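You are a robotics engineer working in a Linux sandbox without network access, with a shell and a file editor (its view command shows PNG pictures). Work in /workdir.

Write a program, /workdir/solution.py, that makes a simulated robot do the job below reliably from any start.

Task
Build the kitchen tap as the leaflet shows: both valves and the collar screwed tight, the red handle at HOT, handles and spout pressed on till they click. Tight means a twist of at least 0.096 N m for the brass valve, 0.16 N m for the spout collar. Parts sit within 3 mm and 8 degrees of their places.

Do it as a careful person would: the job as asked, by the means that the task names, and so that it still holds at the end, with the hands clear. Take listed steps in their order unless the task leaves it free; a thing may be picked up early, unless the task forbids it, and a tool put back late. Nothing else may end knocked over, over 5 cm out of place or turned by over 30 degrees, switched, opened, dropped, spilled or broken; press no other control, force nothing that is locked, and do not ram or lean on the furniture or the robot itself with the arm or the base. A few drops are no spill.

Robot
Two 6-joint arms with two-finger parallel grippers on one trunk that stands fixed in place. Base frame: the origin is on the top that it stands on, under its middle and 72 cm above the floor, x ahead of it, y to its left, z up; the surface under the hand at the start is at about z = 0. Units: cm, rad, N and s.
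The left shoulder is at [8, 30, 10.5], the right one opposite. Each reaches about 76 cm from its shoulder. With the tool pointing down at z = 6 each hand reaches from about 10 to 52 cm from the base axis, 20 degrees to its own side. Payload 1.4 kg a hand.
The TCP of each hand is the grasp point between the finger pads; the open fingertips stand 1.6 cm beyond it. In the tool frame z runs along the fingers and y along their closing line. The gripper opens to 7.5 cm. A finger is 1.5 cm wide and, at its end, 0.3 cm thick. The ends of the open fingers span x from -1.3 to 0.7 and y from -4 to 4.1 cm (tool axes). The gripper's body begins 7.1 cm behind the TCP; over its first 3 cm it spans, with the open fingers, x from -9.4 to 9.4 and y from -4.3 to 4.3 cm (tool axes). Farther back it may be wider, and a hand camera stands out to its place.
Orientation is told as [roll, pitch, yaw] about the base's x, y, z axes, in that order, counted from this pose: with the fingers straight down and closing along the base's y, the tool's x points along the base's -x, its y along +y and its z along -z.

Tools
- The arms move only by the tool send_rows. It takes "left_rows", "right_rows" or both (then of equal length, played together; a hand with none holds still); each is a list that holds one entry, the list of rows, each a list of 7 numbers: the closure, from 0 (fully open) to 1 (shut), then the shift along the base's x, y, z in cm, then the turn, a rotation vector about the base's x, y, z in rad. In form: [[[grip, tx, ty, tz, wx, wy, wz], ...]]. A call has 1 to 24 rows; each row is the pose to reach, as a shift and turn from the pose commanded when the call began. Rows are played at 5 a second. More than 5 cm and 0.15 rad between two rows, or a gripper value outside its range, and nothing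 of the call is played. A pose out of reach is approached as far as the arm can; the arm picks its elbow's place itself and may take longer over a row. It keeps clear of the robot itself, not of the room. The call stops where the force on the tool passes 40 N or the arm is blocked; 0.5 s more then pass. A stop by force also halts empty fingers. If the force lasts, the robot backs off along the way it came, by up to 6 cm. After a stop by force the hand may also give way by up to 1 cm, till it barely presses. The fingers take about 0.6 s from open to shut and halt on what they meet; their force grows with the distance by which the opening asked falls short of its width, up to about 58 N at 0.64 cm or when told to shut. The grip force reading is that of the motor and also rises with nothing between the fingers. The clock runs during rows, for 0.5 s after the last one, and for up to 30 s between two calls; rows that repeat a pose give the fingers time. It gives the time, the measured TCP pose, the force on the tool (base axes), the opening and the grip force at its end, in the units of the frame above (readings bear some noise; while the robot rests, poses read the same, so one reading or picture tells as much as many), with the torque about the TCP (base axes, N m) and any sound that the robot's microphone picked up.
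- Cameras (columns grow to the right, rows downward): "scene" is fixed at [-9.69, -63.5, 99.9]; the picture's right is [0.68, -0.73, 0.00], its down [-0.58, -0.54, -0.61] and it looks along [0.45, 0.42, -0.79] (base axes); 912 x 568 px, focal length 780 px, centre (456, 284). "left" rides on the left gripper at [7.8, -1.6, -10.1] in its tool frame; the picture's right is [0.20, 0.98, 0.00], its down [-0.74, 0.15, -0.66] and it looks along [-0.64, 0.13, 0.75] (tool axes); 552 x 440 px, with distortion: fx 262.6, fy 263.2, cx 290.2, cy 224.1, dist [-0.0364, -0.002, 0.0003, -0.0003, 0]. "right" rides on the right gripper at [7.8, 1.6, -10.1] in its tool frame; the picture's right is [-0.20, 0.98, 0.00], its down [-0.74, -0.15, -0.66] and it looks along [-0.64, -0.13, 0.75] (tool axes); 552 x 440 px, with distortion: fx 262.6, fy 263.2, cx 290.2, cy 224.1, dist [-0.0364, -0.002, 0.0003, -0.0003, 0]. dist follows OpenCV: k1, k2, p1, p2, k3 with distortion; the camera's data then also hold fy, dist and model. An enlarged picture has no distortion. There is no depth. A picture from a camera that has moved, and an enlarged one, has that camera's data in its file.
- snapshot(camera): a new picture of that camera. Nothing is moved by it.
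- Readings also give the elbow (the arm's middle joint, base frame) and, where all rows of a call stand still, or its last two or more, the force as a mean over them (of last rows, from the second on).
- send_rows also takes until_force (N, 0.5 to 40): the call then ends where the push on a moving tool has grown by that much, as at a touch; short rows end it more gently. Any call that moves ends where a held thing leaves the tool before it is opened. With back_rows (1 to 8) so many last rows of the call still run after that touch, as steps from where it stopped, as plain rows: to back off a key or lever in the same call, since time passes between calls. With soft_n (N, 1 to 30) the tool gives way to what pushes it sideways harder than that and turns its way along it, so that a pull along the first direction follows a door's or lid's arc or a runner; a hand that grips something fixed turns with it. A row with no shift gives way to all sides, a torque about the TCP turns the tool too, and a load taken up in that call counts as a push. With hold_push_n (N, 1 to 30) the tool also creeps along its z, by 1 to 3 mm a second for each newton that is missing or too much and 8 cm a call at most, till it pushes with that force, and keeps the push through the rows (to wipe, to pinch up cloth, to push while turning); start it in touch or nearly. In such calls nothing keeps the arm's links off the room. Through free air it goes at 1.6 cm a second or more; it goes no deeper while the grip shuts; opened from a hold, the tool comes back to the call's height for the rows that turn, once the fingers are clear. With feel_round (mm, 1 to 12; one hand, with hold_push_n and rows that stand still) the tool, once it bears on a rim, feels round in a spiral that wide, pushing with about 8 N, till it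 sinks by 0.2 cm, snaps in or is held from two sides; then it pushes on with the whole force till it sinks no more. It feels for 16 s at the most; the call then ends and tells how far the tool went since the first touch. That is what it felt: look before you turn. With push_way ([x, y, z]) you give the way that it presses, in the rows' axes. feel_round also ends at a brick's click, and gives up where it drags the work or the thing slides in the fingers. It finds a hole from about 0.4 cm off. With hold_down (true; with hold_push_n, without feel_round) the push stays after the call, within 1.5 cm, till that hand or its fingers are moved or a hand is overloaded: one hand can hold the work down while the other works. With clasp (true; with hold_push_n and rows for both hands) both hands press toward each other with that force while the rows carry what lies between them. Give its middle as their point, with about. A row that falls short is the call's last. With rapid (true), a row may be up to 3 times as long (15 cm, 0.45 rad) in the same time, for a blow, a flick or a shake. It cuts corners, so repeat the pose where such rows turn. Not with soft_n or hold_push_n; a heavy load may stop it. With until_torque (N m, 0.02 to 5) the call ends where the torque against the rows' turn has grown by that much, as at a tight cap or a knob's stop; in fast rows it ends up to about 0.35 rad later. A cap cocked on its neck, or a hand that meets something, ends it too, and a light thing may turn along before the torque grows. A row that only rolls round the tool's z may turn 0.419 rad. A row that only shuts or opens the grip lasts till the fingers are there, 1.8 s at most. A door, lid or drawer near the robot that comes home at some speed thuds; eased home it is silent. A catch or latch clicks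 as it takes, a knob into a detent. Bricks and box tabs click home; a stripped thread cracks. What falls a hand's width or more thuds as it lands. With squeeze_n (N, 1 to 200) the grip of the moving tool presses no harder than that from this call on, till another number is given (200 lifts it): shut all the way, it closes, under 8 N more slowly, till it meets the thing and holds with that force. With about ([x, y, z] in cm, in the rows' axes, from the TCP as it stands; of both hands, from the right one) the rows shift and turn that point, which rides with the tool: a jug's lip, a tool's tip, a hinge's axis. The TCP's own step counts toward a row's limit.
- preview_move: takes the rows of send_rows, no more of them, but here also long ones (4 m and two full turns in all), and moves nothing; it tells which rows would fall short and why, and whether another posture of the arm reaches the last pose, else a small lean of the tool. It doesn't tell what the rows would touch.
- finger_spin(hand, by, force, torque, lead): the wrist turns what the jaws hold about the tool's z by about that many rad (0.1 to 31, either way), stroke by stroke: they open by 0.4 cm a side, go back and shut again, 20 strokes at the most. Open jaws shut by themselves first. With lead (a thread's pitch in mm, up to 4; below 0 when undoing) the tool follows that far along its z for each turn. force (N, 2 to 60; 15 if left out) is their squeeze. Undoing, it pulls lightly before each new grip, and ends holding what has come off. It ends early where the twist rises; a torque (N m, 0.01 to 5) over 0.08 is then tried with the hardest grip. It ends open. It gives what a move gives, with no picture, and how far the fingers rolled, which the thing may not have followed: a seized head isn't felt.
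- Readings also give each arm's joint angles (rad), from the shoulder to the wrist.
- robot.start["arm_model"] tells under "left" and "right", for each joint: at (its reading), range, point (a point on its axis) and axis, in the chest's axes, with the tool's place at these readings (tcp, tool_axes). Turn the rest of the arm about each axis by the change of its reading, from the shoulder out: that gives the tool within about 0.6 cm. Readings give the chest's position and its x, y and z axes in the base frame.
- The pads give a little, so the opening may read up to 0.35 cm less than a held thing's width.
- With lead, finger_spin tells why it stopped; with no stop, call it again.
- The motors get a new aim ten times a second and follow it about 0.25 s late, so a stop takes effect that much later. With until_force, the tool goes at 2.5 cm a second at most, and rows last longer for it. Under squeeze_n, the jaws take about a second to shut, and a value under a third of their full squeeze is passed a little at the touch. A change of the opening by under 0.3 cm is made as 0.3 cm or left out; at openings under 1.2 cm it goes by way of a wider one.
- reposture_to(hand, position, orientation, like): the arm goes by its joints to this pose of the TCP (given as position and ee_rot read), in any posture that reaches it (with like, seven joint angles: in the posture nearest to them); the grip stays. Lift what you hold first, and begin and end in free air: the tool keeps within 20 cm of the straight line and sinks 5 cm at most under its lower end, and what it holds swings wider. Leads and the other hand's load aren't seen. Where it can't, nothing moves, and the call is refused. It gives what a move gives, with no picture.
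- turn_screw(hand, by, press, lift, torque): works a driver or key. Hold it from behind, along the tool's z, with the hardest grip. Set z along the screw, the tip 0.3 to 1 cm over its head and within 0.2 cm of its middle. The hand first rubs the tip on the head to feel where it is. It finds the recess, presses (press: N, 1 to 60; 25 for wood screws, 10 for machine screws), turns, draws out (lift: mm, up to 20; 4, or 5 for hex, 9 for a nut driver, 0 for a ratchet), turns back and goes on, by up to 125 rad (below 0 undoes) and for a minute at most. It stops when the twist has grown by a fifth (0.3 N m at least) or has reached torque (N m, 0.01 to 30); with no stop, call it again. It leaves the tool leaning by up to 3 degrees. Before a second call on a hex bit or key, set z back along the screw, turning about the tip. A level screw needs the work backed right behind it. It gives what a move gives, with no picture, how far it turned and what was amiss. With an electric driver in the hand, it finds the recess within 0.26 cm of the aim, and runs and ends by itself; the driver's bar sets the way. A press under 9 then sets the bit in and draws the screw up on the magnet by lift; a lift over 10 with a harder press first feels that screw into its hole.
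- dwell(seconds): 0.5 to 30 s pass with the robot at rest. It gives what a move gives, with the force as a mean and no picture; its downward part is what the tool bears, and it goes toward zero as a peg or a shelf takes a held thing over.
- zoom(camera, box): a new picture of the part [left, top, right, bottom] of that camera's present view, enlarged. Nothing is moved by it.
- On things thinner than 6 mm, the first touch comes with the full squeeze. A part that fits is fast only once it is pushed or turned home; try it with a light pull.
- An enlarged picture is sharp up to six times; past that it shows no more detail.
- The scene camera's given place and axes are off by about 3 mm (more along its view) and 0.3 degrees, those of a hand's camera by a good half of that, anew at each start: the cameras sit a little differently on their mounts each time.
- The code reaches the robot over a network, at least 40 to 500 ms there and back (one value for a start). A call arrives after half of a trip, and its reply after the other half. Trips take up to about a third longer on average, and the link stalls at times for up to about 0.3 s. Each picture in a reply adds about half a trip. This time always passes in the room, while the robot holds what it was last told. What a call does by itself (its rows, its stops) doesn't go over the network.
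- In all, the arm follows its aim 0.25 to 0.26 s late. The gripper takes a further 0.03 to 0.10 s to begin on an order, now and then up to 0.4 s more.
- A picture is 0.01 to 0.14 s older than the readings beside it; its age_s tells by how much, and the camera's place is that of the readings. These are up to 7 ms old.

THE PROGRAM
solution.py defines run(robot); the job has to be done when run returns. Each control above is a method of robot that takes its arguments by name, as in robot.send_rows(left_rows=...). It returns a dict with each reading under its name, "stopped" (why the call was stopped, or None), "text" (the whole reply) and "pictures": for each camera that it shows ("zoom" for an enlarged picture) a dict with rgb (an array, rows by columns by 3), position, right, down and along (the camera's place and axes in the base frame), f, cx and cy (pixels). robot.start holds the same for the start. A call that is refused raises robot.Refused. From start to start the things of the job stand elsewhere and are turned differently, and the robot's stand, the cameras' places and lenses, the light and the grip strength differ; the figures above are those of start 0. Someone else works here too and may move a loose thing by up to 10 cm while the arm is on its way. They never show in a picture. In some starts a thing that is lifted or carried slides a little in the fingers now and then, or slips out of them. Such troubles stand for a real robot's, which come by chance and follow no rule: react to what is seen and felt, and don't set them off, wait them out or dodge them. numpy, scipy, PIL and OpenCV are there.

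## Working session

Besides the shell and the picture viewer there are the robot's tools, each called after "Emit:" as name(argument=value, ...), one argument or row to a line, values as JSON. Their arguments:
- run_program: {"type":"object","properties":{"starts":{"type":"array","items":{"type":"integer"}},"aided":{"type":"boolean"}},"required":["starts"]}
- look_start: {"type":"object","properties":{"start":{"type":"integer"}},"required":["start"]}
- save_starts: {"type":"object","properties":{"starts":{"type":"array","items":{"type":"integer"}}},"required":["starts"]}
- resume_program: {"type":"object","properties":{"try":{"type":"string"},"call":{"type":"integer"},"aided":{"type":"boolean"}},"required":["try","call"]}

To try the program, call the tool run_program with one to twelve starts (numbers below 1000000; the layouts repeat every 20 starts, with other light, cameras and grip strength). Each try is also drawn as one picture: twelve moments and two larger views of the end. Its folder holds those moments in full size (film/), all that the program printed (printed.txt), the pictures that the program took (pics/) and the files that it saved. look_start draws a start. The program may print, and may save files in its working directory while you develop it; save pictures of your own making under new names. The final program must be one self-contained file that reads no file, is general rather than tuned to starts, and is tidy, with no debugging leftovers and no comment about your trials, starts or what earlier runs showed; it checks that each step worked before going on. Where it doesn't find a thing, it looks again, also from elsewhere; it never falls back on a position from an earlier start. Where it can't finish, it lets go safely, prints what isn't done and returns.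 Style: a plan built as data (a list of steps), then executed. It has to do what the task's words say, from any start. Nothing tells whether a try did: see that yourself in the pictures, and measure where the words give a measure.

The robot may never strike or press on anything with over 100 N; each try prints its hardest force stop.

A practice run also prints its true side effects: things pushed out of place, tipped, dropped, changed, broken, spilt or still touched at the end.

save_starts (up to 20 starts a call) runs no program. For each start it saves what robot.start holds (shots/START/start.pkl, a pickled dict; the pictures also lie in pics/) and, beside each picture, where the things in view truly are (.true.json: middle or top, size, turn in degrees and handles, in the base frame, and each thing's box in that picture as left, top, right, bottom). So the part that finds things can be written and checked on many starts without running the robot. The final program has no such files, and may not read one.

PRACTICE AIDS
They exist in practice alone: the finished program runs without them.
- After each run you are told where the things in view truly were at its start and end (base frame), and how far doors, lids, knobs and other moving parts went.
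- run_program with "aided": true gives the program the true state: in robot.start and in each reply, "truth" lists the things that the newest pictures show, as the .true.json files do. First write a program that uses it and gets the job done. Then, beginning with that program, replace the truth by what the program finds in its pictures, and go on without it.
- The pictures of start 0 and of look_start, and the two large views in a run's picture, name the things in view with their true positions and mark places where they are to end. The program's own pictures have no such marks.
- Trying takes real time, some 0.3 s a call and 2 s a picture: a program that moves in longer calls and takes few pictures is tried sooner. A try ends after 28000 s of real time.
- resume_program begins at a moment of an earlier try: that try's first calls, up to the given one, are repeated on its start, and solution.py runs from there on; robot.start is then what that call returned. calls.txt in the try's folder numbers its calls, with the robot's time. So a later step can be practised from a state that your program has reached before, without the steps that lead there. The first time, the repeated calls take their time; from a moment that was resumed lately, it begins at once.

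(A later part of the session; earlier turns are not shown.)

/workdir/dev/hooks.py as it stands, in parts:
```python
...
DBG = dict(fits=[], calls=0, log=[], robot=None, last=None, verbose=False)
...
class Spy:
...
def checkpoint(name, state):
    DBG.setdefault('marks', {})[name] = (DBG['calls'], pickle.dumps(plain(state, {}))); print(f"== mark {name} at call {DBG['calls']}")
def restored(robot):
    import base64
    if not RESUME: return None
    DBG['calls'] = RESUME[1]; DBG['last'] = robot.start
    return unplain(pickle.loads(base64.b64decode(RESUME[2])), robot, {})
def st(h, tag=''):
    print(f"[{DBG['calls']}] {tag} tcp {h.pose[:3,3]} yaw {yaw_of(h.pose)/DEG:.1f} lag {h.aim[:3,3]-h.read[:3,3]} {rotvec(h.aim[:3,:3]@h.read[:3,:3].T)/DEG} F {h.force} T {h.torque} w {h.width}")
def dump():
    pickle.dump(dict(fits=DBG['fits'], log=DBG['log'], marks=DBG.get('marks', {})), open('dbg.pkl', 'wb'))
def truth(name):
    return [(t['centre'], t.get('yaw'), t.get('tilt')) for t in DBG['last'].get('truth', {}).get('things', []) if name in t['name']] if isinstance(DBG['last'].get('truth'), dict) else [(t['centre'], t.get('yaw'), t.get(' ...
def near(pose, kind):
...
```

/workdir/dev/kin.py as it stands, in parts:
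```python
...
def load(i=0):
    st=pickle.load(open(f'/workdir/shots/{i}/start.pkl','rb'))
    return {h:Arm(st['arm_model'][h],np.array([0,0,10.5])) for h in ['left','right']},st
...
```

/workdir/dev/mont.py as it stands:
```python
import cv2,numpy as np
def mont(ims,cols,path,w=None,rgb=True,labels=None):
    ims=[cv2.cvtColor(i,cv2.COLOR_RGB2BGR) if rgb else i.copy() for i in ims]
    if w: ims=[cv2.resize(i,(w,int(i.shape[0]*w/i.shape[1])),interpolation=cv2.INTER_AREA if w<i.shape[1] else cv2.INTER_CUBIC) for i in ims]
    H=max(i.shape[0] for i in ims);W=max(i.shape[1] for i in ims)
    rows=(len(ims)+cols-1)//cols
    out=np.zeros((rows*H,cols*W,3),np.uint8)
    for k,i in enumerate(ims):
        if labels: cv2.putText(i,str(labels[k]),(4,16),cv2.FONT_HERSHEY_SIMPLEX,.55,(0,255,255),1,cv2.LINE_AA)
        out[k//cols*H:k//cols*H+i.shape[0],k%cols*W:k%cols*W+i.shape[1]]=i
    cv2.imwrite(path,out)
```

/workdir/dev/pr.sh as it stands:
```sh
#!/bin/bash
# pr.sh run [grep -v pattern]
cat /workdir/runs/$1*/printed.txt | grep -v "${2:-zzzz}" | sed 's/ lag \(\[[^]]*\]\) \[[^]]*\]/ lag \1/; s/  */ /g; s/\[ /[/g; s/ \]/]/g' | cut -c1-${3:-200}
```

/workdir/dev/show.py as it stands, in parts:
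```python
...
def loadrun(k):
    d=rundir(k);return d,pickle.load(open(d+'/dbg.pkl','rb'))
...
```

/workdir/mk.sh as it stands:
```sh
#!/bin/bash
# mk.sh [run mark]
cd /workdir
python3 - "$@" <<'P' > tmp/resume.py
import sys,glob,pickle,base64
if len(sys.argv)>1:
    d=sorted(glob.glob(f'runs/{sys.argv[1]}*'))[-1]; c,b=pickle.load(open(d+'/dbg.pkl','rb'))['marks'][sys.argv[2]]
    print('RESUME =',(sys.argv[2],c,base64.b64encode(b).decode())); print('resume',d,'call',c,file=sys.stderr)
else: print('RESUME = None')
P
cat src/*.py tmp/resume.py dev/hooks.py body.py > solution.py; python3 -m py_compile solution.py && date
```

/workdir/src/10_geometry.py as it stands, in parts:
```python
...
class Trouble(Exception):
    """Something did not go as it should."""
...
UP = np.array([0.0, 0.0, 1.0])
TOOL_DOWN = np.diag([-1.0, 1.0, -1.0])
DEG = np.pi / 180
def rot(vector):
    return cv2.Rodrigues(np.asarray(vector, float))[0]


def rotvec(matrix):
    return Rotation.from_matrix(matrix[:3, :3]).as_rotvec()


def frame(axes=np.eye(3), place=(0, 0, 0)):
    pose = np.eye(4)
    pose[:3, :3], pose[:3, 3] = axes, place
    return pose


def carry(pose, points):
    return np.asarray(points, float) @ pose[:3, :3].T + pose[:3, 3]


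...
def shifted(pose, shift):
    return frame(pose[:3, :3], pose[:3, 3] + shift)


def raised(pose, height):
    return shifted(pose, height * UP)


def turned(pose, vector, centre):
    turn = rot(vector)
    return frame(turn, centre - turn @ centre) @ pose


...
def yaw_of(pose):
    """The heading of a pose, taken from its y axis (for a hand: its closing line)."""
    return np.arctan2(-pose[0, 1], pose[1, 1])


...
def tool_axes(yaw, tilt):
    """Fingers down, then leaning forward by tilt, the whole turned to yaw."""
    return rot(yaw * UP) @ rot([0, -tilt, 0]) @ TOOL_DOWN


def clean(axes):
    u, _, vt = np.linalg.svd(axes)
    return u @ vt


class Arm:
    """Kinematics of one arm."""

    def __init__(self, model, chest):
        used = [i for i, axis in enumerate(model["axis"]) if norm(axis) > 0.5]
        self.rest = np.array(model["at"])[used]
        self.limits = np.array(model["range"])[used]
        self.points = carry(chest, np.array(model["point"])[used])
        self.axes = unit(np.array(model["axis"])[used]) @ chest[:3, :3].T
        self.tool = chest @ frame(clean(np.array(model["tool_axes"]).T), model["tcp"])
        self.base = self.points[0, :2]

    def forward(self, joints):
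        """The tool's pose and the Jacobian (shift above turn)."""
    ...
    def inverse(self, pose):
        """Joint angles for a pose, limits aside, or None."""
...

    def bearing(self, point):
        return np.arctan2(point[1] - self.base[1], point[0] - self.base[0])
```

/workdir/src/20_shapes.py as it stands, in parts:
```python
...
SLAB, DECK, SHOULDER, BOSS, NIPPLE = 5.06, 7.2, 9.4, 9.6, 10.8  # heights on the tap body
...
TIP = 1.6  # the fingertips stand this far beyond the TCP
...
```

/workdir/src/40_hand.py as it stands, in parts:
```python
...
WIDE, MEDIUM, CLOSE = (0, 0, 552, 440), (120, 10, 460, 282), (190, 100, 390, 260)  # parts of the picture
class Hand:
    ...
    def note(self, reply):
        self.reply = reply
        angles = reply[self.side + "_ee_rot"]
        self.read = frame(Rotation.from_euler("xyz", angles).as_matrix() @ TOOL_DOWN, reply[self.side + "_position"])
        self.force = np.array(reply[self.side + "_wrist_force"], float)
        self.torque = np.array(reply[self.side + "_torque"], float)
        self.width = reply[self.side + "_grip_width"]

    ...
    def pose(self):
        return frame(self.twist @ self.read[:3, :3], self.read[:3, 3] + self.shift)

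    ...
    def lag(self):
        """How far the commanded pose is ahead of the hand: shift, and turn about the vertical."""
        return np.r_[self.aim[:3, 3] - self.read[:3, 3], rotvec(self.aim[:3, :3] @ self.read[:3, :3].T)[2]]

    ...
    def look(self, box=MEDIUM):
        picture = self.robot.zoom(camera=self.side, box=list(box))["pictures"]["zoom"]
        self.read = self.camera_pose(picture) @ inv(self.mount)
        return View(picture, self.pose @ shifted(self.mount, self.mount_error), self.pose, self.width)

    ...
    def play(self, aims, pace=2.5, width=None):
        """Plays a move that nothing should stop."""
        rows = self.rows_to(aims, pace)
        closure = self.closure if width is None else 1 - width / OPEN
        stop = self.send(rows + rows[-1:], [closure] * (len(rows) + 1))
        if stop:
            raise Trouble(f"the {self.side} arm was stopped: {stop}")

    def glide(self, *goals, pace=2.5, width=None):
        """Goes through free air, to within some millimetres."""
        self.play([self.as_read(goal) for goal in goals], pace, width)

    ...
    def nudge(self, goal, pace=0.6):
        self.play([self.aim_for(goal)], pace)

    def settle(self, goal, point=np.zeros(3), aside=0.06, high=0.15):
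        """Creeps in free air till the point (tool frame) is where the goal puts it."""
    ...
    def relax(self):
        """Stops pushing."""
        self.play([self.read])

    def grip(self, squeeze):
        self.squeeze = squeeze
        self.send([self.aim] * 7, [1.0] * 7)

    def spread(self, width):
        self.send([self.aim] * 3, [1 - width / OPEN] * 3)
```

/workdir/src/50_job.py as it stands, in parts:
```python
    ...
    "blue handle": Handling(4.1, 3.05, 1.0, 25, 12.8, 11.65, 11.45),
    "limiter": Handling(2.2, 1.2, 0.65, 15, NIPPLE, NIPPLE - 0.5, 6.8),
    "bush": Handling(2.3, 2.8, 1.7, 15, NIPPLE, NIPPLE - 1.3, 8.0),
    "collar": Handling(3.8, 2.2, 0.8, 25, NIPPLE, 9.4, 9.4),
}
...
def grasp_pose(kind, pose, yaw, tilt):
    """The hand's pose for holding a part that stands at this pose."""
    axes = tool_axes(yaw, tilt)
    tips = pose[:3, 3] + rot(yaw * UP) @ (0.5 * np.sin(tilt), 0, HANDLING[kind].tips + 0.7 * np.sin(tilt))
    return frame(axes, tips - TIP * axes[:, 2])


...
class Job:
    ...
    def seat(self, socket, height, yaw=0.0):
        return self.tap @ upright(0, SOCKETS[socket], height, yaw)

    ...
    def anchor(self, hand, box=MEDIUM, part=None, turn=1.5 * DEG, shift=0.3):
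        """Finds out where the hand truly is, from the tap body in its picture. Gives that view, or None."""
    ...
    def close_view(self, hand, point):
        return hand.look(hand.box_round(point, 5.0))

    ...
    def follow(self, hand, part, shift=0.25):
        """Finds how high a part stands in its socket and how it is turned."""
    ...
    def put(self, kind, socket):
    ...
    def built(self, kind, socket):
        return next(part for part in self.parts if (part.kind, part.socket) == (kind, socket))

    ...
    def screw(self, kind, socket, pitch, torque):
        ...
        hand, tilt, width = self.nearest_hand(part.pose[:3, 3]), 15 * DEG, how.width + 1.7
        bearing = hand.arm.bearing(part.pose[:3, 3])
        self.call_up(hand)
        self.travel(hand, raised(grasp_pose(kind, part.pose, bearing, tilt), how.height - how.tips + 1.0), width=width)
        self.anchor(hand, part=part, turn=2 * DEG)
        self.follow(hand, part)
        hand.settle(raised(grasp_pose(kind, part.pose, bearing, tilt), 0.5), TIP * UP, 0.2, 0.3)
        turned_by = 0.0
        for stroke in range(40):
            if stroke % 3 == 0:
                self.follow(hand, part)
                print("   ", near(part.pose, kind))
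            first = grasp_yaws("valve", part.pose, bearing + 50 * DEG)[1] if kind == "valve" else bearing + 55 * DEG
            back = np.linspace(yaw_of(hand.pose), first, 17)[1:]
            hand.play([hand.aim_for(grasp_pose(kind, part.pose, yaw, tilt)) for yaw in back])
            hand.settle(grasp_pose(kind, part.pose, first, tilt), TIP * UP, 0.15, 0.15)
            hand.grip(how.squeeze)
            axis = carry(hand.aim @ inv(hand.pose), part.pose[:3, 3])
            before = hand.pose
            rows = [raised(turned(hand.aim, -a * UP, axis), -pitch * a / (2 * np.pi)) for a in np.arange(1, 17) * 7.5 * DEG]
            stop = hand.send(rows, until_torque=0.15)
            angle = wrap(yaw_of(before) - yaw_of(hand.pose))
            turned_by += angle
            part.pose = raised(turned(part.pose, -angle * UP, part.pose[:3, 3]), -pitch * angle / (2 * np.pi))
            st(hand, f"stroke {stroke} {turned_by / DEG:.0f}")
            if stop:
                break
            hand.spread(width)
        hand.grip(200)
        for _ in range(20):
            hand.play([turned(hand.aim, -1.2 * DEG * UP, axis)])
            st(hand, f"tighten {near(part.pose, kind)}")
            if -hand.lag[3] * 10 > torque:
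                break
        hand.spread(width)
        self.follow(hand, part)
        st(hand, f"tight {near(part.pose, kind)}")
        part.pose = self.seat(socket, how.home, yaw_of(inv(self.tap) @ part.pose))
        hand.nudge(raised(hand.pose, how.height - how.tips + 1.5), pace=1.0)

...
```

Emit:
resume_program(
  try="014_start5",
  call=639,
  aided=true,
)

```text
start 5: the program ran to its end; ended at 1195 s after 34 calls; force stops 0; side effects: none; picture: runs/015_start5/film.png
truly, at the start (base frame, cm): valve shroud middle [24.0, -26.8, 2.1], turned -90.0 degrees; flow limiter middle [25.0, -13.0, 1.8], turned -90.0 degrees; spout bush middle [25.0, -5.5, 2.6], turned -90.0 degrees; brass valve middle [35.5, 13.0, 3.9], turned -90.0 degrees; red tap handle middle [42.5, 19.7, 2.7], turned -90.0 degrees; brass valve middle [42.8, 13.0, 3.9], turned -90.0 degrees; blue tap handle middle [38.3, 25.7, 2.7], turned -90.0 degrees; spout collar middle [25.0, 2.0, 2.3], turned -90.0 degrees; swan neck spout middle [33.2, -27.0, 3.4], turned -125.0 degrees; tap leaflet middle [58.6, -43.6, 13.3], turned -93.0 degrees; tap body middle [36.5, -4.0, 6.0], turned -90.0 degrees; tap kit board middle [32.5, -4.0, 1.4], turned -90.0 degrees; vice jaw middle [41.4, 64.0, 9.3], slid to -0.2 (shut -0.2, open 5.5); worktop end piece middle [72.0, 45.0, 19.4], turned 0.0 degrees; vice handle middle [29.3, 64.0, 5.7], turned to 0.0 degrees (shut 0.0, open 4900.0); orange t-shirt middle [7.7, -59.7, 4.4], its own corners (two of the hem, then the upper outer ends) [[-1.7, -60.5, 0.3], [8.7, -57.9, 0.2], [-0.4, -72.6, 1.2], [0.8, -53.8, 0.1]], the middle of its top edge [18.7, -62.9, 0.5], 12% lying open
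truly, at the end (base frame, cm): valve shroud middle [36.6, 4.6, 10.5], turned -96.0 degrees; valve shroud middle [36.5, -12.4, 10.5], turned -52.0 degrees; spout bush middle [36.7, -3.8, 11.2], turned -97.0 degrees; red tap handle middle [36.6, 4.6, 13.0], turned -113.0 degrees; blue tap handle middle [36.6, -12.4, 13.0], turned -135.0 degrees; spout collar middle [25.0, 2.0, 2.3], turned -90.0 degrees; swan neck spout middle [33.3, -26.9, 3.4], turned -126.0 degrees; tap body middle [36.6, -3.9, 6.0], turned -90.0 degrees; tap kit board middle [32.5, -4.0, 1.4], turned -90.0 degrees
truly, parts that move: vice jaw slides from -2 (shut) to 55 (open) mm: -2 at the start, -2 to -2 on the way, -2 at the end; vice handle turns from 0 (shut) to 4900 (open) degrees: 0 at the start, 0 to 0 on the way, 0 at the end
tcp [36.2  -4.22 13.81] yaw 40.5 lag [ 0.18  0.11 -2.67] [-1.3   2.24  0.  ] F [ 0.7 -0.1 11.5] T [-0.02 -0.01 -0.02] w 2.12
[657] push [([36.5, -3.9, 11.6], -100.0, 3)] tcp [36.21 -4.19 13.76] yaw 40.5 lag [ 0.17  0.08 -2.92] [-1.52  2.58  0.02] F [-0.3 -0.4 13.2] T [ 0.    0.02 -0.03] w 2.12
[658] push [([36.6, -3.9, 11.5], -100.0, 2)] tcp [36.28 -4.17 13.65] yaw 40.4 lag [ 0.1   0.06 -3.11] [-1.89  2.93  0.12] F [-0.7 -0.2 13.6] T [-0.03  0.02 -0.03] w 2.12
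[659] push [([36.6, -3.9, 11.5], -99.0, 1)] tcp [36.34 -4.15 13.61] yaw 40.4 lag [ 0.04  0.04 -3.37] [-2.01  3.07  0.12] F [-1.5 -0.4 13.8] T [ 0.    0.   -0.01] w 2.12
[660] push [([36.6, -3.9, 11.4], -99.0, 1)] tcp [36.32 -4.16 13.52] yaw 40.3 lag [ 0.06  0.05 -3.58] [-2.18  3.44  0.15] F [ 0.5 -0.5 15.4] T [ 0.02 -0.03 -0.03] w 2.12
[661] push [([36.6, -3.9, 11.4], -99.0, 1)] tcp [36.32 -4.16 13.5 ] yaw 40.3 lag [ 0.06  0.05 -3.86] [-2.37  3.66  0.15] F [-0.5 -2.5 16.2] T [-0.01 -0.02  0.03] w 2.12
[662] push [([36.6, -3.9, 11.4], -99.0, 1)] tcp [36.35 -4.18 13.48] yaw 40.2 lag [ 0.03  0.07 -4.14] [-2.44  3.75  0.27] F [-1.8 -1.3 16.7] T [ 0.    0.01 -0.02] w 2.12
[663] push [([36.6, -3.9, 11.4], -99.0, 1)] tcp [36.31 -4.12 13.45] yaw 40.3 lag [ 0.07  0.01 -4.41] [-2.63  3.97  0.15] F [-2.1 -1.9 17.5] T [ 0.   -0.04  0.03] w 2.12
[664] push [([36.6, -3.9, 11.4], -98.0, 2)] tcp [36.37 -4.1  13.36] yaw 40.3 lag [ 0.01 -0.01 -4.62] [-2.89  4.27  0.16] F [-1.8 -1.8 18.8] T [ 0.04 -0.02 -0.04] w 2.12
[665] push [([36.6, -3.9, 11.4], -98.0, 3)] tcp [36.41 -4.08 13.31] yaw 40.2 lag [-0.03 -0.03 -4.87] [-2.92  4.32  0.27] F [-2.2 -2.3 19. ] T [-0.04 -0.03 -0.02] w 2.12
[666] push [([36.6, -3.9, 11.3], -98.0, 5)] tcp [36.43 -4.06 13.19] yaw 40.3 lag [-0.05 -0.05 -5.05] [-3.18  4.7   0.17] F [-3.2 -2.4 19.7] T [0.   0.02 0.  ] w 2.12
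[667] push [([36.7, -3.8, 11.3], -97.0, 6)] tcp [36.48 -4.03 13.11] yaw 40.3 lag [-0.1  -0.08 -5.27] [-3.32  4.95  0.19] F [-3.1 -2.7 21.2] T [ 0.02 -0.02  0.  ] w 2.12
[668] push [([36.7, -3.8, 11.2], -97.0, 7)] tcp [36.49 -4.02 13.07] yaw 40.3 lag [-0.11 -0.09 -5.53] [-3.4   5.04  0.19] F [-4.2 -2.8 20.8] T [0.04 0.04 0.  ] w 2.12
[670] open [([36.7, -3.8, 11.2], -97.0, 7)] tcp [36.48 -4.02 13.22] yaw 40.3 lag [ 0.01  0.   -0.15] [-0.26  0.31 -0.  ] F [0.6 0.3 0.7] T [ 0.07 -0.01  0.02] w 3.6
[673] up [([36.7, -3.8, 11.2], -97.0, 7)] tcp [36.36 -4.11 15.69] yaw 40.3 lag [ 0.12  0.1  -0.12] [-0.2   0.29 -0.02] F [ 0.5 -0.5 -0.1] T [0.01 0.04 0.01] w 3.6
== mark 12 at call 673
```

```bash
cd /workdir && dev/pr.sh 015 "zzz" 200 | head -16; python3 dev/show.py 015 671 673 k=1 cols=2 ov=0
```

```text
 fit#0 [640] tap 0.58 d=[-0.01 0.04 -0.02] rot=[-0.09 0.08 0.06]
 fit#1 [641] bush 0.77 d=[0.04 0. -0.17] rot=[1.22 -1.74 0.]
[646] gripped est [36.5 -4. 11.83] lean 0.0 true ([36.5, -3.9, 11.9], -101.0, 3) tcp [36.34 -4.2 14.3] yaw 40.4 lag [0.04 0.09 -0.16] F [-0.8 -1. 1.] T [-0.03 -0.02 -0.04] w 2.16
[647] push [([36.5, -3.9, 11.9], -101.0, 3)] tcp [36.32 -4.2 14.29] yaw 40.4 lag [0.06 0.09 -0.45] F [1.9 2.7 3.7] T [-0.07 0.03 0.02] w 2.16
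[648] push [([36.5, -3.9, 11.9], -101.0, 3)] tcp [36.31 -4.2 14.27] yaw 40.4 lag [0.07 0.09 -0.73] F [2.1 1.9 5.9] T [0. -0.02 -0.02] w 2.16
[649] push [([36.5, -3.9, 11.8], -101.0, 3)] tcp [36.24 -4.19 14.12] yaw 40.5 lag [0.14 0.08 -0.88] F [1.8 2.1 6.1] T [-0.03 -0.01 -0.02] w 2.16
[650] push [([36.5, -3.9, 11.8], -101.0, 3)] tcp [36.25 -4.22 14.09] yaw 40.4 lag [0.13 0.11 -1.15] F [1.1 1.3 6.7] T [-0.05 0.01 -0.02] w 2.16
[651] push [([36.5, -3.9, 11.8], -101.0, 3)] tcp [36.21 -4.19 14.08] yaw 40.5 lag [0.17 0.08 -1.44] F [1. 0.3 7.9] T [-0.02 0.02 -0.01] w 2.16
[652] push [([36.5, -3.9, 11.8], -101.0, 4)] tcp [36.22 -4.2 14.06] yaw 40.5 lag [0.16 0.09 -1.72] F [1.3 1.5 8.5] T [-0.05 0.01 0.02] w 2.16
[653] push [([36.5, -3.9, 11.8], -101.0, 4)] tcp [36.2 -4.21 14.01] yaw 40.5 lag [0.18 0.1 -1.97] F [-0.2 -0.5 9.8] T [-0.04 0. 0.01] w 2.12
[654] push [([36.5, -3.9, 11.6], -101.0, 4)] tcp [36.2 -4.21 13.84] yaw 40.5 lag [0.18 0.1 -2.1] F [0.3 0.1 10.] T [0.03 -0.02 0.] w 2.12
[655] push [([36.5, -3.9, 11.6], -101.0, 4)] tcp [36.21 -4.22 13.83] yaw 40.5 lag [0.17 0.11 -2.39] F [0.1 1.1 11.5] T [0. 0.01 0.] w 2.12
[656] push [([36.5, -3.9, 11.6], -101.0, 4)] tcp [36.2 -4.22 13.81] yaw 40.5 lag [0.18 0.11 -2.67] F [0.7 -0.1 11.5] T [-0.02 -0.01 -0.02] w 2.12
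[657] push [([36.5, -3.9, 11.6], -100.0, 3)] tcp [36.21 -4.19 13.76] yaw 40.5 lag [0.17 0.08 -2.92] F [-0.3 -0.4 13.2] T [0. 0.02 -0.03] w 2.12
[658] push [([36.6, -3.9, 11.5], -100.0, 2)] tcp [36.28 -4.17 13.65] yaw 40.4 lag [0.1 0.06 -3.11] F [-0.7 -0.2 13.6] T [-0.03 0.02 -0.03] w 2.12
[659] push [([36.6, -3.9, 11.5], -99.0, 1)] tcp [36.34 -4.15 13.61] yaw 40.4 lag [0.04 0.04 -3.37] F [-1.5 -0.4 13.8] T [0. 0. -0.01] w 2.12
```

View /workdir/tmp/a.png

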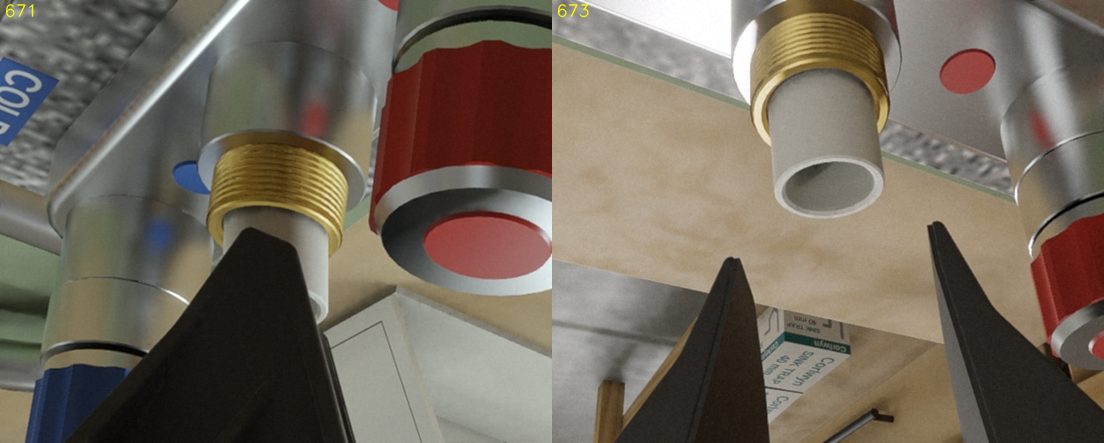

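```bash
cd /workdir && ls runs/002_start1/pics runs/003_start5/pics | head -50; ls tmp | head -60
```

```text
runs/002_start1/pics:
000_left.json
000_left.png
000_right.json
000_right.png
000_scene.json
000_scene.png

runs/003_start5/pics:
000_left.json
000_left.png
000_right.json
000_right.png
000_scene.json
000_scene.png
002_zoom.json
002_zoom.png
003_zoom.json
003_zoom.png
004_zoom.json
004_zoom.png
005_zoom.json
005_zoom.png
006_zoom.json
006_zoom.png
007_zoom.json
007_zoom.png
008_zoom.json
008_zoom.png
009_zoom.json
009_zoom.png
010_zoom.json
010_zoom.png
011_zoom.json
011_zoom.png
012_zoom.json
012_zoom.png
a.png
an1.py
an2.py
an3.py
an4.py
an5.py
an6.py
an7.py
an8.py
b.png
ba.pkl
ba2.pkl
ba3.pkl
j.py
leaf.png
p.py
parts.png
res.pkl
resume.py
sc0.png
sc12.png
sc16.png
sc4.png
sc8.png
t.py
t2.py
t3.py
t4.py
t5.py
t6.py
t7.py
t8.py
v.py
```

View /workdir/tmp/leaf.png

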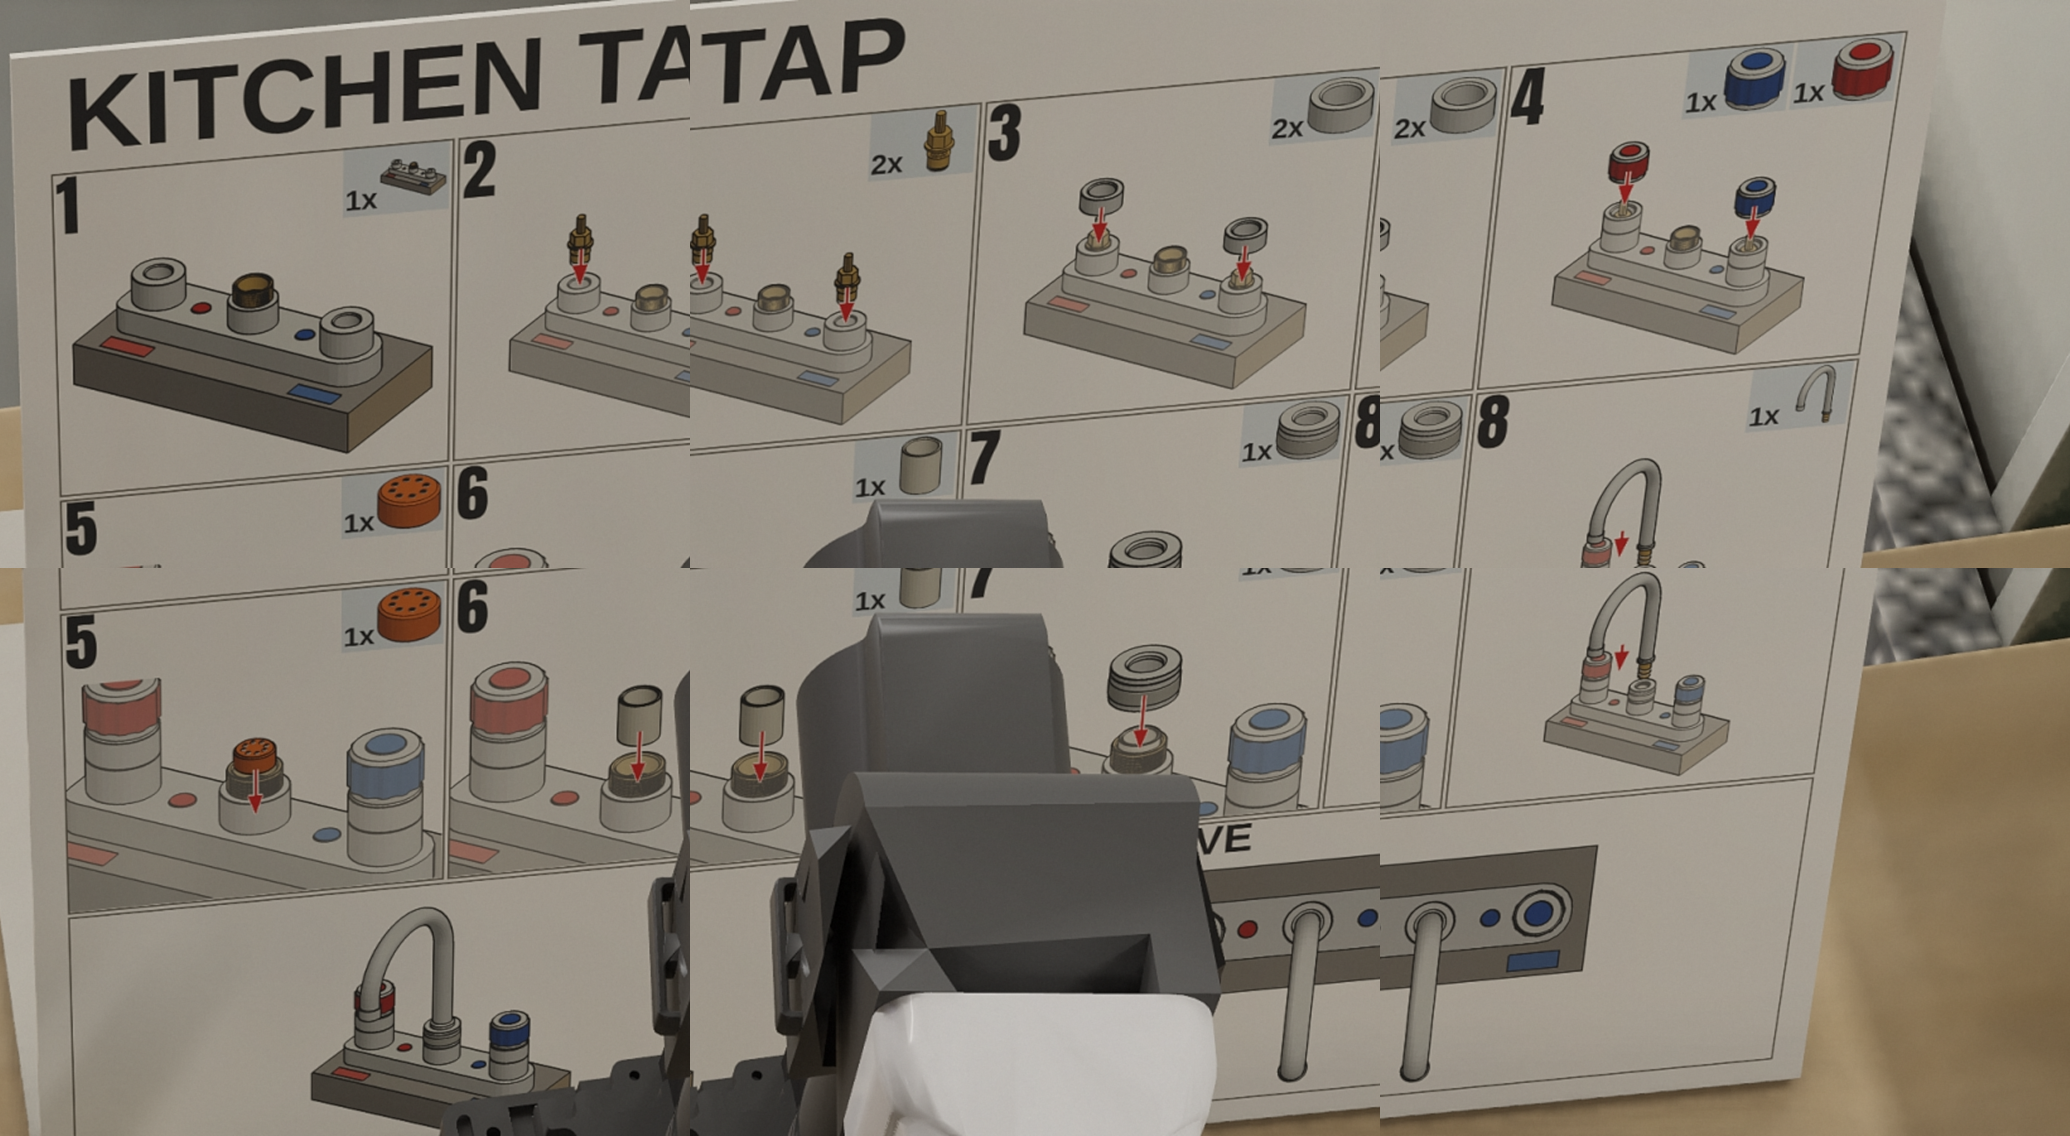

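```bash
cd /workdir && cat > body.py <<'E'
def run(robot):
    robot=Spy(robot); DBG['verbose']=True
    try:
        job=restored(robot)
        hand=job.hands[1]; hand.note(robot.start)
        part=job.built('bush','middle'); part.pose=job.seat('middle',10.6)
        job.anchor(hand,part=part); job.follow(hand,part)
        g=grasp_pose('bush',raised(part.pose,.35),yaw_of(hand.pose),16*DEG)
        hand.settle(raised(g,.6),TIP*UP,.1,.2); hand.settle(g,TIP*UP,.08,.15)
        hand.grip(25); 
        def pr(t): print(DBG['calls'],t,truth('bush'),hand.pose[:3,3],hand.lag[:3],hand.force,hand.torque[2],hand.width)
        pr('gripped')
        hand.play([raised(hand.aim,-.6)],.15); pr('push')
        axis = carry(hand.aim @ inv(hand.pose), part.pose[:3, 3])
        for a in [6]*5+[-15]*2:
            hand.play([turned(hand.aim,-a*DEG*UP,axis)]); pr('turn')
        c=hand.aim
        for a in np.arange(8)*np.pi/2:
            hand.play([shifted(c,(.6*np.cos(a),.6*np.sin(a),0))],.2); pr('wig')
        hand.play([c]);hand.relax(); hand.spread(3.6); pr('open')
        hand.nudge(raised(hand.pose,2.5)); hand.look(CLOSE); pr('up')
    finally: dump()
E
./mk.sh 014 12
```

```text
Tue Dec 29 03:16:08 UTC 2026resume runs/014_start5 call 639
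```

Emit:
resume_program(
  try="014_start5",
  call=639,
  aided=true,
)

```text
start 5: the program ran to its end; ended at 1188 s after 28 calls; force stops 0; side effects: none; picture: runs/016_start5/film.png
truly, at the start (base frame, cm): valve shroud middle [24.0, -26.8, 2.1], turned -90.0 degrees; flow limiter middle [25.0, -13.0, 1.8], turned -90.0 degrees; spout bush middle [25.0, -5.5, 2.6], turned -90.0 degrees; brass valve middle [35.5, 13.0, 3.9], turned -90.0 degrees; red tap handle middle [42.5, 19.7, 2.7], turned -90.0 degrees; brass valve middle [42.8, 13.0, 3.9], turned -90.0 degrees; blue tap handle middle [38.3, 25.7, 2.7], turned -90.0 degrees; spout collar middle [25.0, 2.0, 2.3], turned -90.0 degrees; swan neck spout middle [33.2, -27.0, 3.4], turned -125.0 degrees; tap leaflet middle [58.6, -43.6, 13.3], turned -93.0 degrees; tap body middle [36.5, -4.0, 6.0], turned -90.0 degrees; tap kit board middle [32.5, -4.0, 1.4], turned -90.0 degrees; vice jaw middle [41.4, 64.0, 9.3], slid to -0.2 (shut -0.2, open 5.5); worktop end piece middle [72.0, 45.0, 19.4], turned 0.0 degrees; vice handle middle [29.3, 64.0, 5.7], turned to 0.0 degrees (shut 0.0, open 4900.0); orange t-shirt middle [7.7, -59.7, 4.4], its own corners (two of the hem, then the upper outer ends) [[-1.7, -60.5, 0.3], [8.7, -57.9, 0.2], [-0.4, -72.6, 1.2], [0.8, -53.8, 0.1]], the middle of its top edge [18.7, -62.9, 0.5], 12% lying open
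truly, at the end (base frame, cm): valve shroud middle [36.6, 4.6, 10.5], turned -96.0 degrees; valve shroud middle [36.5, -12.4, 10.5], turned -52.0 degrees; spout bush middle [36.5, -4.0, 11.7], turned -98.0 degrees; red tap handle middle [36.6, 4.6, 13.0], turned -113.0 degrees; blue tap handle middle [36.6, -12.4, 13.0], turned -135.0 degrees; spout collar middle [25.0, 2.0, 2.3], turned -90.0 degrees; swan neck spout middle [33.3, -26.9, 3.4], turned -126.0 degrees; tap body middle [36.6, -3.9, 6.0], turned -90.0 degrees; tap kit board middle [32.5, -4.0, 1.4], turned -90.0 degrees
truly, parts that move: vice jaw slides from -2 (shut) to 55 (open) mm: -2 at the start, -2 to -2 on the way, -2 at the end; vice handle turns from 0 (shut) to 4900 (open) degrees: 0 at the start, 0 to 0 on the way, 0 at the end
   fit#0 [640] tap 0.58 d=[-0.01  0.04 -0.02] rot=[-0.07  0.08  0.07]
   fit#1 [641] bush 0.78 d=[ 0.06  0.01 -0.18] rot=[ 1.25 -1.87 -0.  ]
646 gripped [([36.5, -3.9, 11.9], -101.0, 2)] [36.31 -4.14 14.33] [ 0.1   0.03 -0.05] [2.  0.9 1.6] 0.04 2.16
647 push [([36.5, -3.9, 11.9], -101.0, 2)] [36.31 -4.21 14.3 ] [ 0.1   0.1  -0.62] [1.3 2.5 6.3] -0.05 2.16
648 turn [([36.5, -3.9, 11.8], -106.0, 2)] [36.3  -4.19 14.21] [ 0.1   0.08 -0.53] [1.9 1.1 4.7] 0.1 2.16
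649 turn [([36.5, -3.9, 11.8], -109.0, 2)] [36.32 -4.2  14.17] [ 0.08  0.08 -0.49] [1.4 1.3 4.3] 0.07 2.12
650 turn [([36.5, -3.9, 11.8], -115.0, 2)] [36.33 -4.2  14.16] [ 0.06  0.08 -0.48] [ 0.9 -0.4  2.3] 0.1 2.12
651 turn [([36.5, -3.9, 11.8], -121.0, 2)] [36.32 -4.21 14.15] [ 0.06  0.09 -0.47] [-0.1 -0.7  1.7] 0.09 2.12
652 turn [([36.5, -3.9, 11.8], -127.0, 2)] [36.31 -4.23 14.14] [ 0.06  0.11 -0.46] [0.8 0.  2.6] 0.13 2.12
653 turn [([36.5, -4.0, 11.8], -114.0, 2)] [36.27 -4.15 14.12] [ 0.12  0.03 -0.44] [-0.9 -2.2  1.9] -0.11 2.12
654 turn [([36.5, -4.0, 11.8], -100.0, 2)] [36.28 -4.18 14.12] [ 0.13  0.07 -0.44] [0.9 1.1 4. ] -0.1 2.12
655 wig [([36.5, -4.0, 11.8], -99.0, 1)] [36.42 -4.3  14.13] [ 0.59  0.19 -0.45] [-3.3 -1.8 -0.1] -0.1 2.12
656 wig [([36.5, -4.0, 11.8], -99.0, 2)] [36.26 -4.09 14.12] [ 0.15  0.58 -0.44] [-1.5 -3.4 -0.6] -0.02 2.12
657 wig [([36.5, -4.0, 11.8], -99.0, 2)] [36.17 -4.16 14.1 ] [-0.36  0.05 -0.42] [2.9 0.7 4.1] -0.02 2.12
658 wig [([36.5, -4.0, 11.7], -99.0, 2)] [36.35 -4.33 14.06] [ 0.06 -0.38 -0.38] [1.1 2.5 3.5] -0.09 2.12
659 wig [([36.5, -4.0, 11.7], -98.0, 2)] [36.43 -4.26 14.13] [ 0.58  0.15 -0.45] [-4.3 -1.6 -0.3] -0.05 2.12
660 wig [([36.5, -4.0, 11.7], -98.0, 2)] [36.25 -4.1  14.11] [ 0.16  0.59 -0.43] [-0.4 -2.8 -0.1] -0.01 2.12
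661 wig [([36.5, -4.0, 11.7], -98.0, 3)] [36.17 -4.15 14.06] [-0.36  0.04 -0.38] [3. 1. 5.] 0.0 2.12
662 wig [([36.5, -4.0, 11.7], -98.0, 3)] [36.36 -4.32 14.05] [ 0.05 -0.39 -0.37] [0.5 2.4 2.5] -0.07 2.12
665 open [([36.5, -4.0, 11.7], -98.0, 2)] [36.14 -4.27 13.8 ] [0.12 0.08 0.25] [1.7 1.  0.6] 0.01 3.64
667 up [([36.5, -4.0, 11.7], -98.0, 2)] [36.09 -4.33 16.66] [ 0.17  0.14 -0.1 ] [-2.9 -3.1 -2. ] 0.02 3.64
```

```bash
cd /workdir && cat > tmp/t9.py <<'E'
import sys,re; sys.path.insert(0,'dev')
from show import *
S=pickle.load(open('shots/5/start.pkl','rb'))
chest=frame(clean(np.array(S["chest axes"]).T),S["chest position"]);arms={s:Arm(S['arm_model'][s],chest) for s in('left','right')}
X=[];Y=[]
for run in ('011','013','015'):
    d,D=loadrun(run);L={c:(kw,r) for c,n,kw,r in D['log']}
    for l in open(d+'/printed.txt'):
        m=re.match(r'\[(\d+)\].* lag \[(.*?)\] \[(.*?)\] F',l)
        if not m or int(m[1]) not in L: continue
        kw,r=L[int(m[1])];s='left' if 'left_rows' in kw else 'right' if 'right_rows' in kw else None
        if not s: continue
        lag=np.array(m[2].split(),float);rv=np.array(m[3].split(),float)*DEG
        read=frame(Rotation.from_euler('xyz',r[s+'_ee_rot']).as_matrix()@TOOL_DOWN,r[s+'_position']);aim=frame(rot(rv)@read[:3,:3],read[:3,3]+lag)
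        a=arms[s];q=a.inverse(read);qa=a.inverse(aim)
        if q is None or qa is None: continue
        J=a.forward(q)[1];tau=J.T@np.r_[np.array(r[s+'_wrist_force'])/100,r[s+'_torque']]
        X.append(qa-q);Y.append(-tau)
X=np.array(X);Y=np.array(Y);print(len(X))
for j in range(6):
    k,b=np.polyfit(X[:,j],Y[:,j],1);print(j,'K %.1f b %.2f'%(k,b),'res %.3f'%np.std(Y[:,j]-k*X[:,j]-b),'range',Y[:,j].min().round(2),Y[:,j].max().round(2))
E
python3 tmp/t9.py
```

```text
205
0 K 28.0 b 0.00 res 0.258 range -0.84 0.61
1 K 75.0 b 0.60 res 0.853 range -1.21 10.83
2 K 71.3 b 0.65 res 0.451 range -1.27 7.56
3 K 1.4 b 0.25 res 0.608 range -1.3 1.39
4 K 7.9 b 0.03 res 0.106 range -0.3 0.33
5 K 8.2 b 0.05 res 0.062 range -0.33 0.52
```

```bash
cd /workdir && cat >> tmp/t9.py <<'E'
np.set_printoptions(precision=3)
for x,y in list(zip(X,Y))[-22::3]: print(x,y.round(2))
i=np.argsort(Y[:,3])[::14];print(np.c_[X[i,3]*100,Y[i,3]].round(2).tolist())
i=np.argsort(Y[:,0])[::14];print(np.c_[X[i,0]*100,Y[i,0]].round(2).tolist())
print(arms['right'].points,arms['right'].axes,arms['right'].limits)
E
python3 tmp/t9.py | tail -n +8
```

```text
[-0.002  0.008  0.017 -0.018 -0.007 -0.002] [-0.04  2.13  2.1   0.76  0.   -0.02]
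[-0.004  0.023  0.023 -0.024 -0.006 -0.002] [ 0.17  2.91  2.23  0.31 -0.08  0.01]
[-0.004  0.038  0.027 -0.029 -0.008 -0.002] [ 0.04  3.78  2.75  0.27 -0.02  0.  ]
[-0.005  0.052  0.038 -0.038 -0.009 -0.003] [ 0.08  4.96  3.45  0.13 -0.03 -0.02]
[-0.004  0.069  0.039 -0.037 -0.01  -0.004] [ 0.31  5.83  4.29  0.43 -0.15  0.01]
[-0.005  0.082  0.053 -0.052 -0.01  -0.005] [ 0.02  6.7   4.29 -0.18 -0.06  0.05]
[-0.004  0.095  0.057 -0.054 -0.011 -0.005] [-0.07  7.53  4.67 -0.37  0.02 -0.01]
[-0.     0.007 -0.005  0.005  0.    -0.   ] [0.04 0.3  0.4  0.23 0.03 0.01]
[[2.67, -1.3], [1.55, -0.77], [-5.16, -0.53], [-5.43, -0.37], [-4.1, -0.16], [-4.0, -0.03], [2.05, 0.1], [0.0, 0.28], [-1.3, 0.41], [-2.1, 0.51], [-2.37, 0.64], [-1.38, 0.74], [-0.6, 0.86], [-0.77, 0.96], [-2.39, 1.1]]
[[0.19, -0.84], [-0.42, -0.47], [0.16, -0.33], [0.0, -0.25], [-0.45, -0.18], [-0.31, -0.13], [-0.19, -0.09], [0.2, -0.04], [-0.24, 0.0], [-0.43, 0.05], [0.1, 0.12], [0.2, 0.16], [-0.68, 0.2], [0.09, 0.24], [0.11, 0.37]]
[[  5.98 -29.99   6.41]
 [  7.98 -29.97  10.5 ]
 [ 19.61 -29.88  34.2 ]
 [ 44.71 -29.67  36.68]
 [ 48.54 -29.64  29.22]
 [ 44.53 -29.66  25.75]] [[ 0.     0.     1.   ]
 [-0.008  1.     0.   ]
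 [-0.008  1.     0.   ]
 [-0.008  1.     0.   ]
 [-1.    -0.008  0.017]
 [-0.017  0.005 -1.   ]] [[-2.583  3.019]
 [-1.536  2.059]
 [ 0.035  3.054]
 [-1.536  1.536]
 [ 0.035  3.107]
 [-2.059  2.059]]
```

```bash
cd /workdir && python3 - <<'E'
s=open('src/10_geometry.py').read()
s=s.replace('''    """Kinematics of one arm."""
''','''    """Kinematics of one arm."""

    STIFFNESS = np.array([80, 80, 80, 40, 10, 10]) * 100.0  # of the joints, N cm / rad
''')
s=s.replace('''    def bearing(self, point):''','''    def pushing(self, pose, force):
        """What to command so that the soft joints bear this force with the tool at this pose."""
        joints = self.inverse(pose)
        if joints is None:
            raise Trouble("the place is out of reach")
        return self.forward(joints + force @ self.forward(joints)[1][:3] / self.STIFFNESS)[0]

    def bearing(self, point):''')
open('src/10_geometry.py','w').write(s)
E
cat > body.py <<'E'
def run(robot):
    robot=Spy(robot); DBG['verbose']=True
    try:
        job=restored(robot)
        hand=job.hands[1]; hand.note(robot.start)
        part=job.built('bush','middle'); part.pose=job.seat('middle',10.6)
        job.anchor(hand,part=part); job.follow(hand,part)
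        def pr(t): print(DBG['calls'],t,truth('bush'),carry(hand.pose,TIP*UP),hand.force,(rotvec(hand.pose[:3,:3]@axes.T)/DEG).round(1))
        axes=tool_axes(yaw_of(hand.pose),20*DEG)
        top=carry(part.pose,2.8*UP)
        hand.glide(frame(axes,top+1.5*UP-TIP*axes[:,2])); hand.spread(0)
        job.anchor(hand,part=part)
        hand.settle(frame(axes,top+.3*UP-TIP*axes[:,2]),TIP*UP,.1,.3); pr('over')
        base=raised(hand.aim,-2.9)
        hand.play([base],.2); pr('down')
        for f in range(4,37,4):
            hand.play([hand.arm.pushing(base,-f*UP)],.2); pr(f'push {f}')
            if hand.force[2]>33: break
        job.close_view(job.hands[0],part.pose[:3,3])
        hand.play([base,raised(base,2)],.8); pr('relaxed')
        hand.nudge(raised(hand.pose,2.5)); hand.look(CLOSE); pr('up')
        checkpoint('12',job)
    finally: dump()
E
./mk.sh 014 12
```

```text
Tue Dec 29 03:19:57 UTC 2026resume runs/014_start5 call 639
```

Emit:
resume_program(
  try="014_start5",
  call=639,
  aided=true,
)

```text
start 5: the program ran to its end; ended at 1185 s after 20 calls; force stops 0; side effects: none; picture: runs/017_start5/film.png
truly, at the start (base frame, cm): valve shroud middle [24.0, -26.8, 2.1], turned -90.0 degrees; flow limiter middle [25.0, -13.0, 1.8], turned -90.0 degrees; spout bush middle [25.0, -5.5, 2.6], turned -90.0 degrees; brass valve middle [35.5, 13.0, 3.9], turned -90.0 degrees; red tap handle middle [42.5, 19.7, 2.7], turned -90.0 degrees; brass valve middle [42.8, 13.0, 3.9], turned -90.0 degrees; blue tap handle middle [38.3, 25.7, 2.7], turned -90.0 degrees; spout collar middle [25.0, 2.0, 2.3], turned -90.0 degrees; swan neck spout middle [33.2, -27.0, 3.4], turned -125.0 degrees; tap leaflet middle [58.6, -43.6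, 13.3], turned -93.0 degrees; tap body middle [36.5, -4.0, 6.0], turned -90.0 degrees; tap kit board middle [32.5, -4.0, 1.4], turned -90.0 degrees; vice jaw middle [41.4, 64.0, 9.3], slid to -0.2 (shut -0.2, open 5.5); worktop end piece middle [72.0, 45.0, 19.4], turned 0.0 degrees; vice handle middle [29.3, 64.0, 5.7], turned to 0.0 degrees (shut 0.0, open 4900.0); orange t-shirt middle [7.7, -59.7, 4.4], its own corners (two of the hem, then the upper outer ends) [[-1.7, -60.5, 0.3], [8.7, -57.9, 0.2], [-0.4, -72.6, 1.2], [0.8, -53.8, 0.1]], the middle of its top edge [18.7, -62.9, 0.5], 12% lying open
truly, at the end (base frame, cm): valve shroud middle [36.6, 4.6, 10.5], turned -96.0 degrees; valve shroud middle [36.5, -12.4, 10.5], turned -52.0 degrees; spout bush middle [36.6, -3.9, 9.8], turned -100.0 degrees; red tap handle middle [36.6, 4.6, 13.0], turned -113.0 degrees; blue tap handle middle [36.6, -12.4, 13.0], turned -135.0 degrees; spout collar middle [25.0, 2.0, 2.3], turned -90.0 degrees; swan neck spout middle [33.3, -26.9, 3.4], turned -126.0 degrees; tap body middle [36.6, -3.9, 6.0], turned -90.0 degrees; tap kit board middle [32.5, -4.0, 1.4], turned -90.0 degrees
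truly, parts that move: vice jaw slides from -2 (shut) to 55 (open) mm: -2 at the start, -2 to -2 on the way, -2 at the end; vice handle turns from 0 (shut) to 4900 (open) degrees: 0 at the start, 0 to 0 on the way, 0 at the end
   fit#0 [640] tap 0.58 d=[-0.01  0.04 -0.02] rot=[-0.07  0.08  0.07]
   fit#1 [641] bush 0.78 d=[ 0.06  0.01 -0.18] rot=[ 1.23 -1.88 -0.  ]
   fit#2 [644] tap 0.58 d=[-0.02 -0.09  0.  ] rot=[ 0.1  -0.06 -0.12]
645 over [([36.6, -3.9, 12.0], -101.0, 2)] [36.45 -3.93 13.78] [2.5 1.6 0.7] [-0.9  0.5  0. ]
646 down [([36.5, -3.9, 11.8], -101.0, 3)] [36.54 -3.87 12.08] [1.8 1.5 5. ] [ 0.1 -0.8  0. ]
647 push 4 [([36.5, -3.9, 11.8], -101.0, 3)] [36.55 -3.89 12.06] [-2.9 -1.6  4.9] [ 0.4 -1.   0. ]
648 push 8 [([36.5, -3.9, 11.6], -101.0, 3)] [36.55 -3.81 11.8 ] [-2.1 -1.5  9.6] [ 0.3 -0.9  0. ]
649 push 12 [([36.5, -3.9, 11.5], -101.0, 3)] [36.61 -3.85 11.59] [-0.5  0.3 13.6] [ 0.2 -0.9  0. ]
650 push 16 [([36.5, -3.9, 11.4], -101.0, 3)] [36.59 -3.83 11.52] [-2.1 -1.2 17.9] [-0.  -0.6  0. ]
651 push 20 [([36.6, -3.9, 10.9], -101.0, 3)] [36.59 -3.87 10.95] [-0.7 -0.8 19.1] [-0.2 -0.3  0. ]
652 push 24 [([36.6, -3.9, 10.5], -101.0, 3)] [36.56 -3.87 10.54] [-1.5 -1.3 20.8] [-0.8 -0.   0. ]
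653 push 28 [([36.6, -3.9, 9.8], -100.0, 2)] [36.57 -3.97  9.84] [-1.  -0.9 22.2] [-1.4  0.7 -0. ]
654 push 32 [([36.6, -3.9, 9.8], -100.0, 2)] [36.45 -4.04  9.31] [-2.  -0.9 24.1] [-1.9  1.3 -0. ]
655 push 36 [([36.6, -3.9, 9.8], -100.0, 2)] [36.45 -4.08  9.26] [-1.6 -1.4 26.9] [-2.   1.3 -0. ]
657 relaxed [([36.6, -3.9, 9.8], -100.0, 2)] [36.46 -3.95 12.51] [ 0.5  0.5 -0.5] [-0.8  0.5 -0. ]
659 up [([36.6, -3.9, 9.8], -100.0, 2)] [36.46 -3.97 15.75] [-3.2 -1.9 -2.1] [-0.2 -0.3 -0.1]
== mark 12 at call 659
```

```bash
cd /workdir && python3 - <<'E'
s=open('src/50_job.py').read()
s=s.replace('NIPPLE, NIPPLE - 0.5, 6.8)','NIPPLE, NIPPLE - 0.5, 7.2)').replace('NIPPLE, NIPPLE - 1.3, 8.0)','NIPPLE, NIPPLE - 0.4, 8.4)').replace('0.8, 25, NIPPLE, 9.4, 9.4)','0.8, 25, NIPPLE + 0.4, 9.4, 9.4)')
s=s.replace('for stroke in range(40):','for stroke in range(18):')
s=s.replace('''st(hand, f"stroke {stroke} {turned_by / DEG:.0f}")''','''print(f"stroke {stroke} {turned_by / DEG:.0f}", near(part.pose, kind), hand.lag, hand.torque[2], hand.width)''')
s=s.replace('''st(hand, f"tighten {near(part.pose, kind)}")''','''print("tighten", near(part.pose, kind), hand.lag[3] / DEG, hand.torque[2])''')
open('src/50_job.py','w').write(s)
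E
cat > body.py <<'E'
def run(robot):
    robot=Spy(robot); DBG['verbose']=False
    try:
        job=restored(robot)
        part=job.built('bush','middle'); part.pose=job.seat('middle',8.4)
        job.put('collar','middle'); checkpoint('13',job)
        job.screw('collar','middle',.15,.4); checkpoint('14',job)
    finally: dump()
E
./mk.sh 017 12
```

```text
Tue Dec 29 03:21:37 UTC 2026resume runs/017_start5 call 659
```

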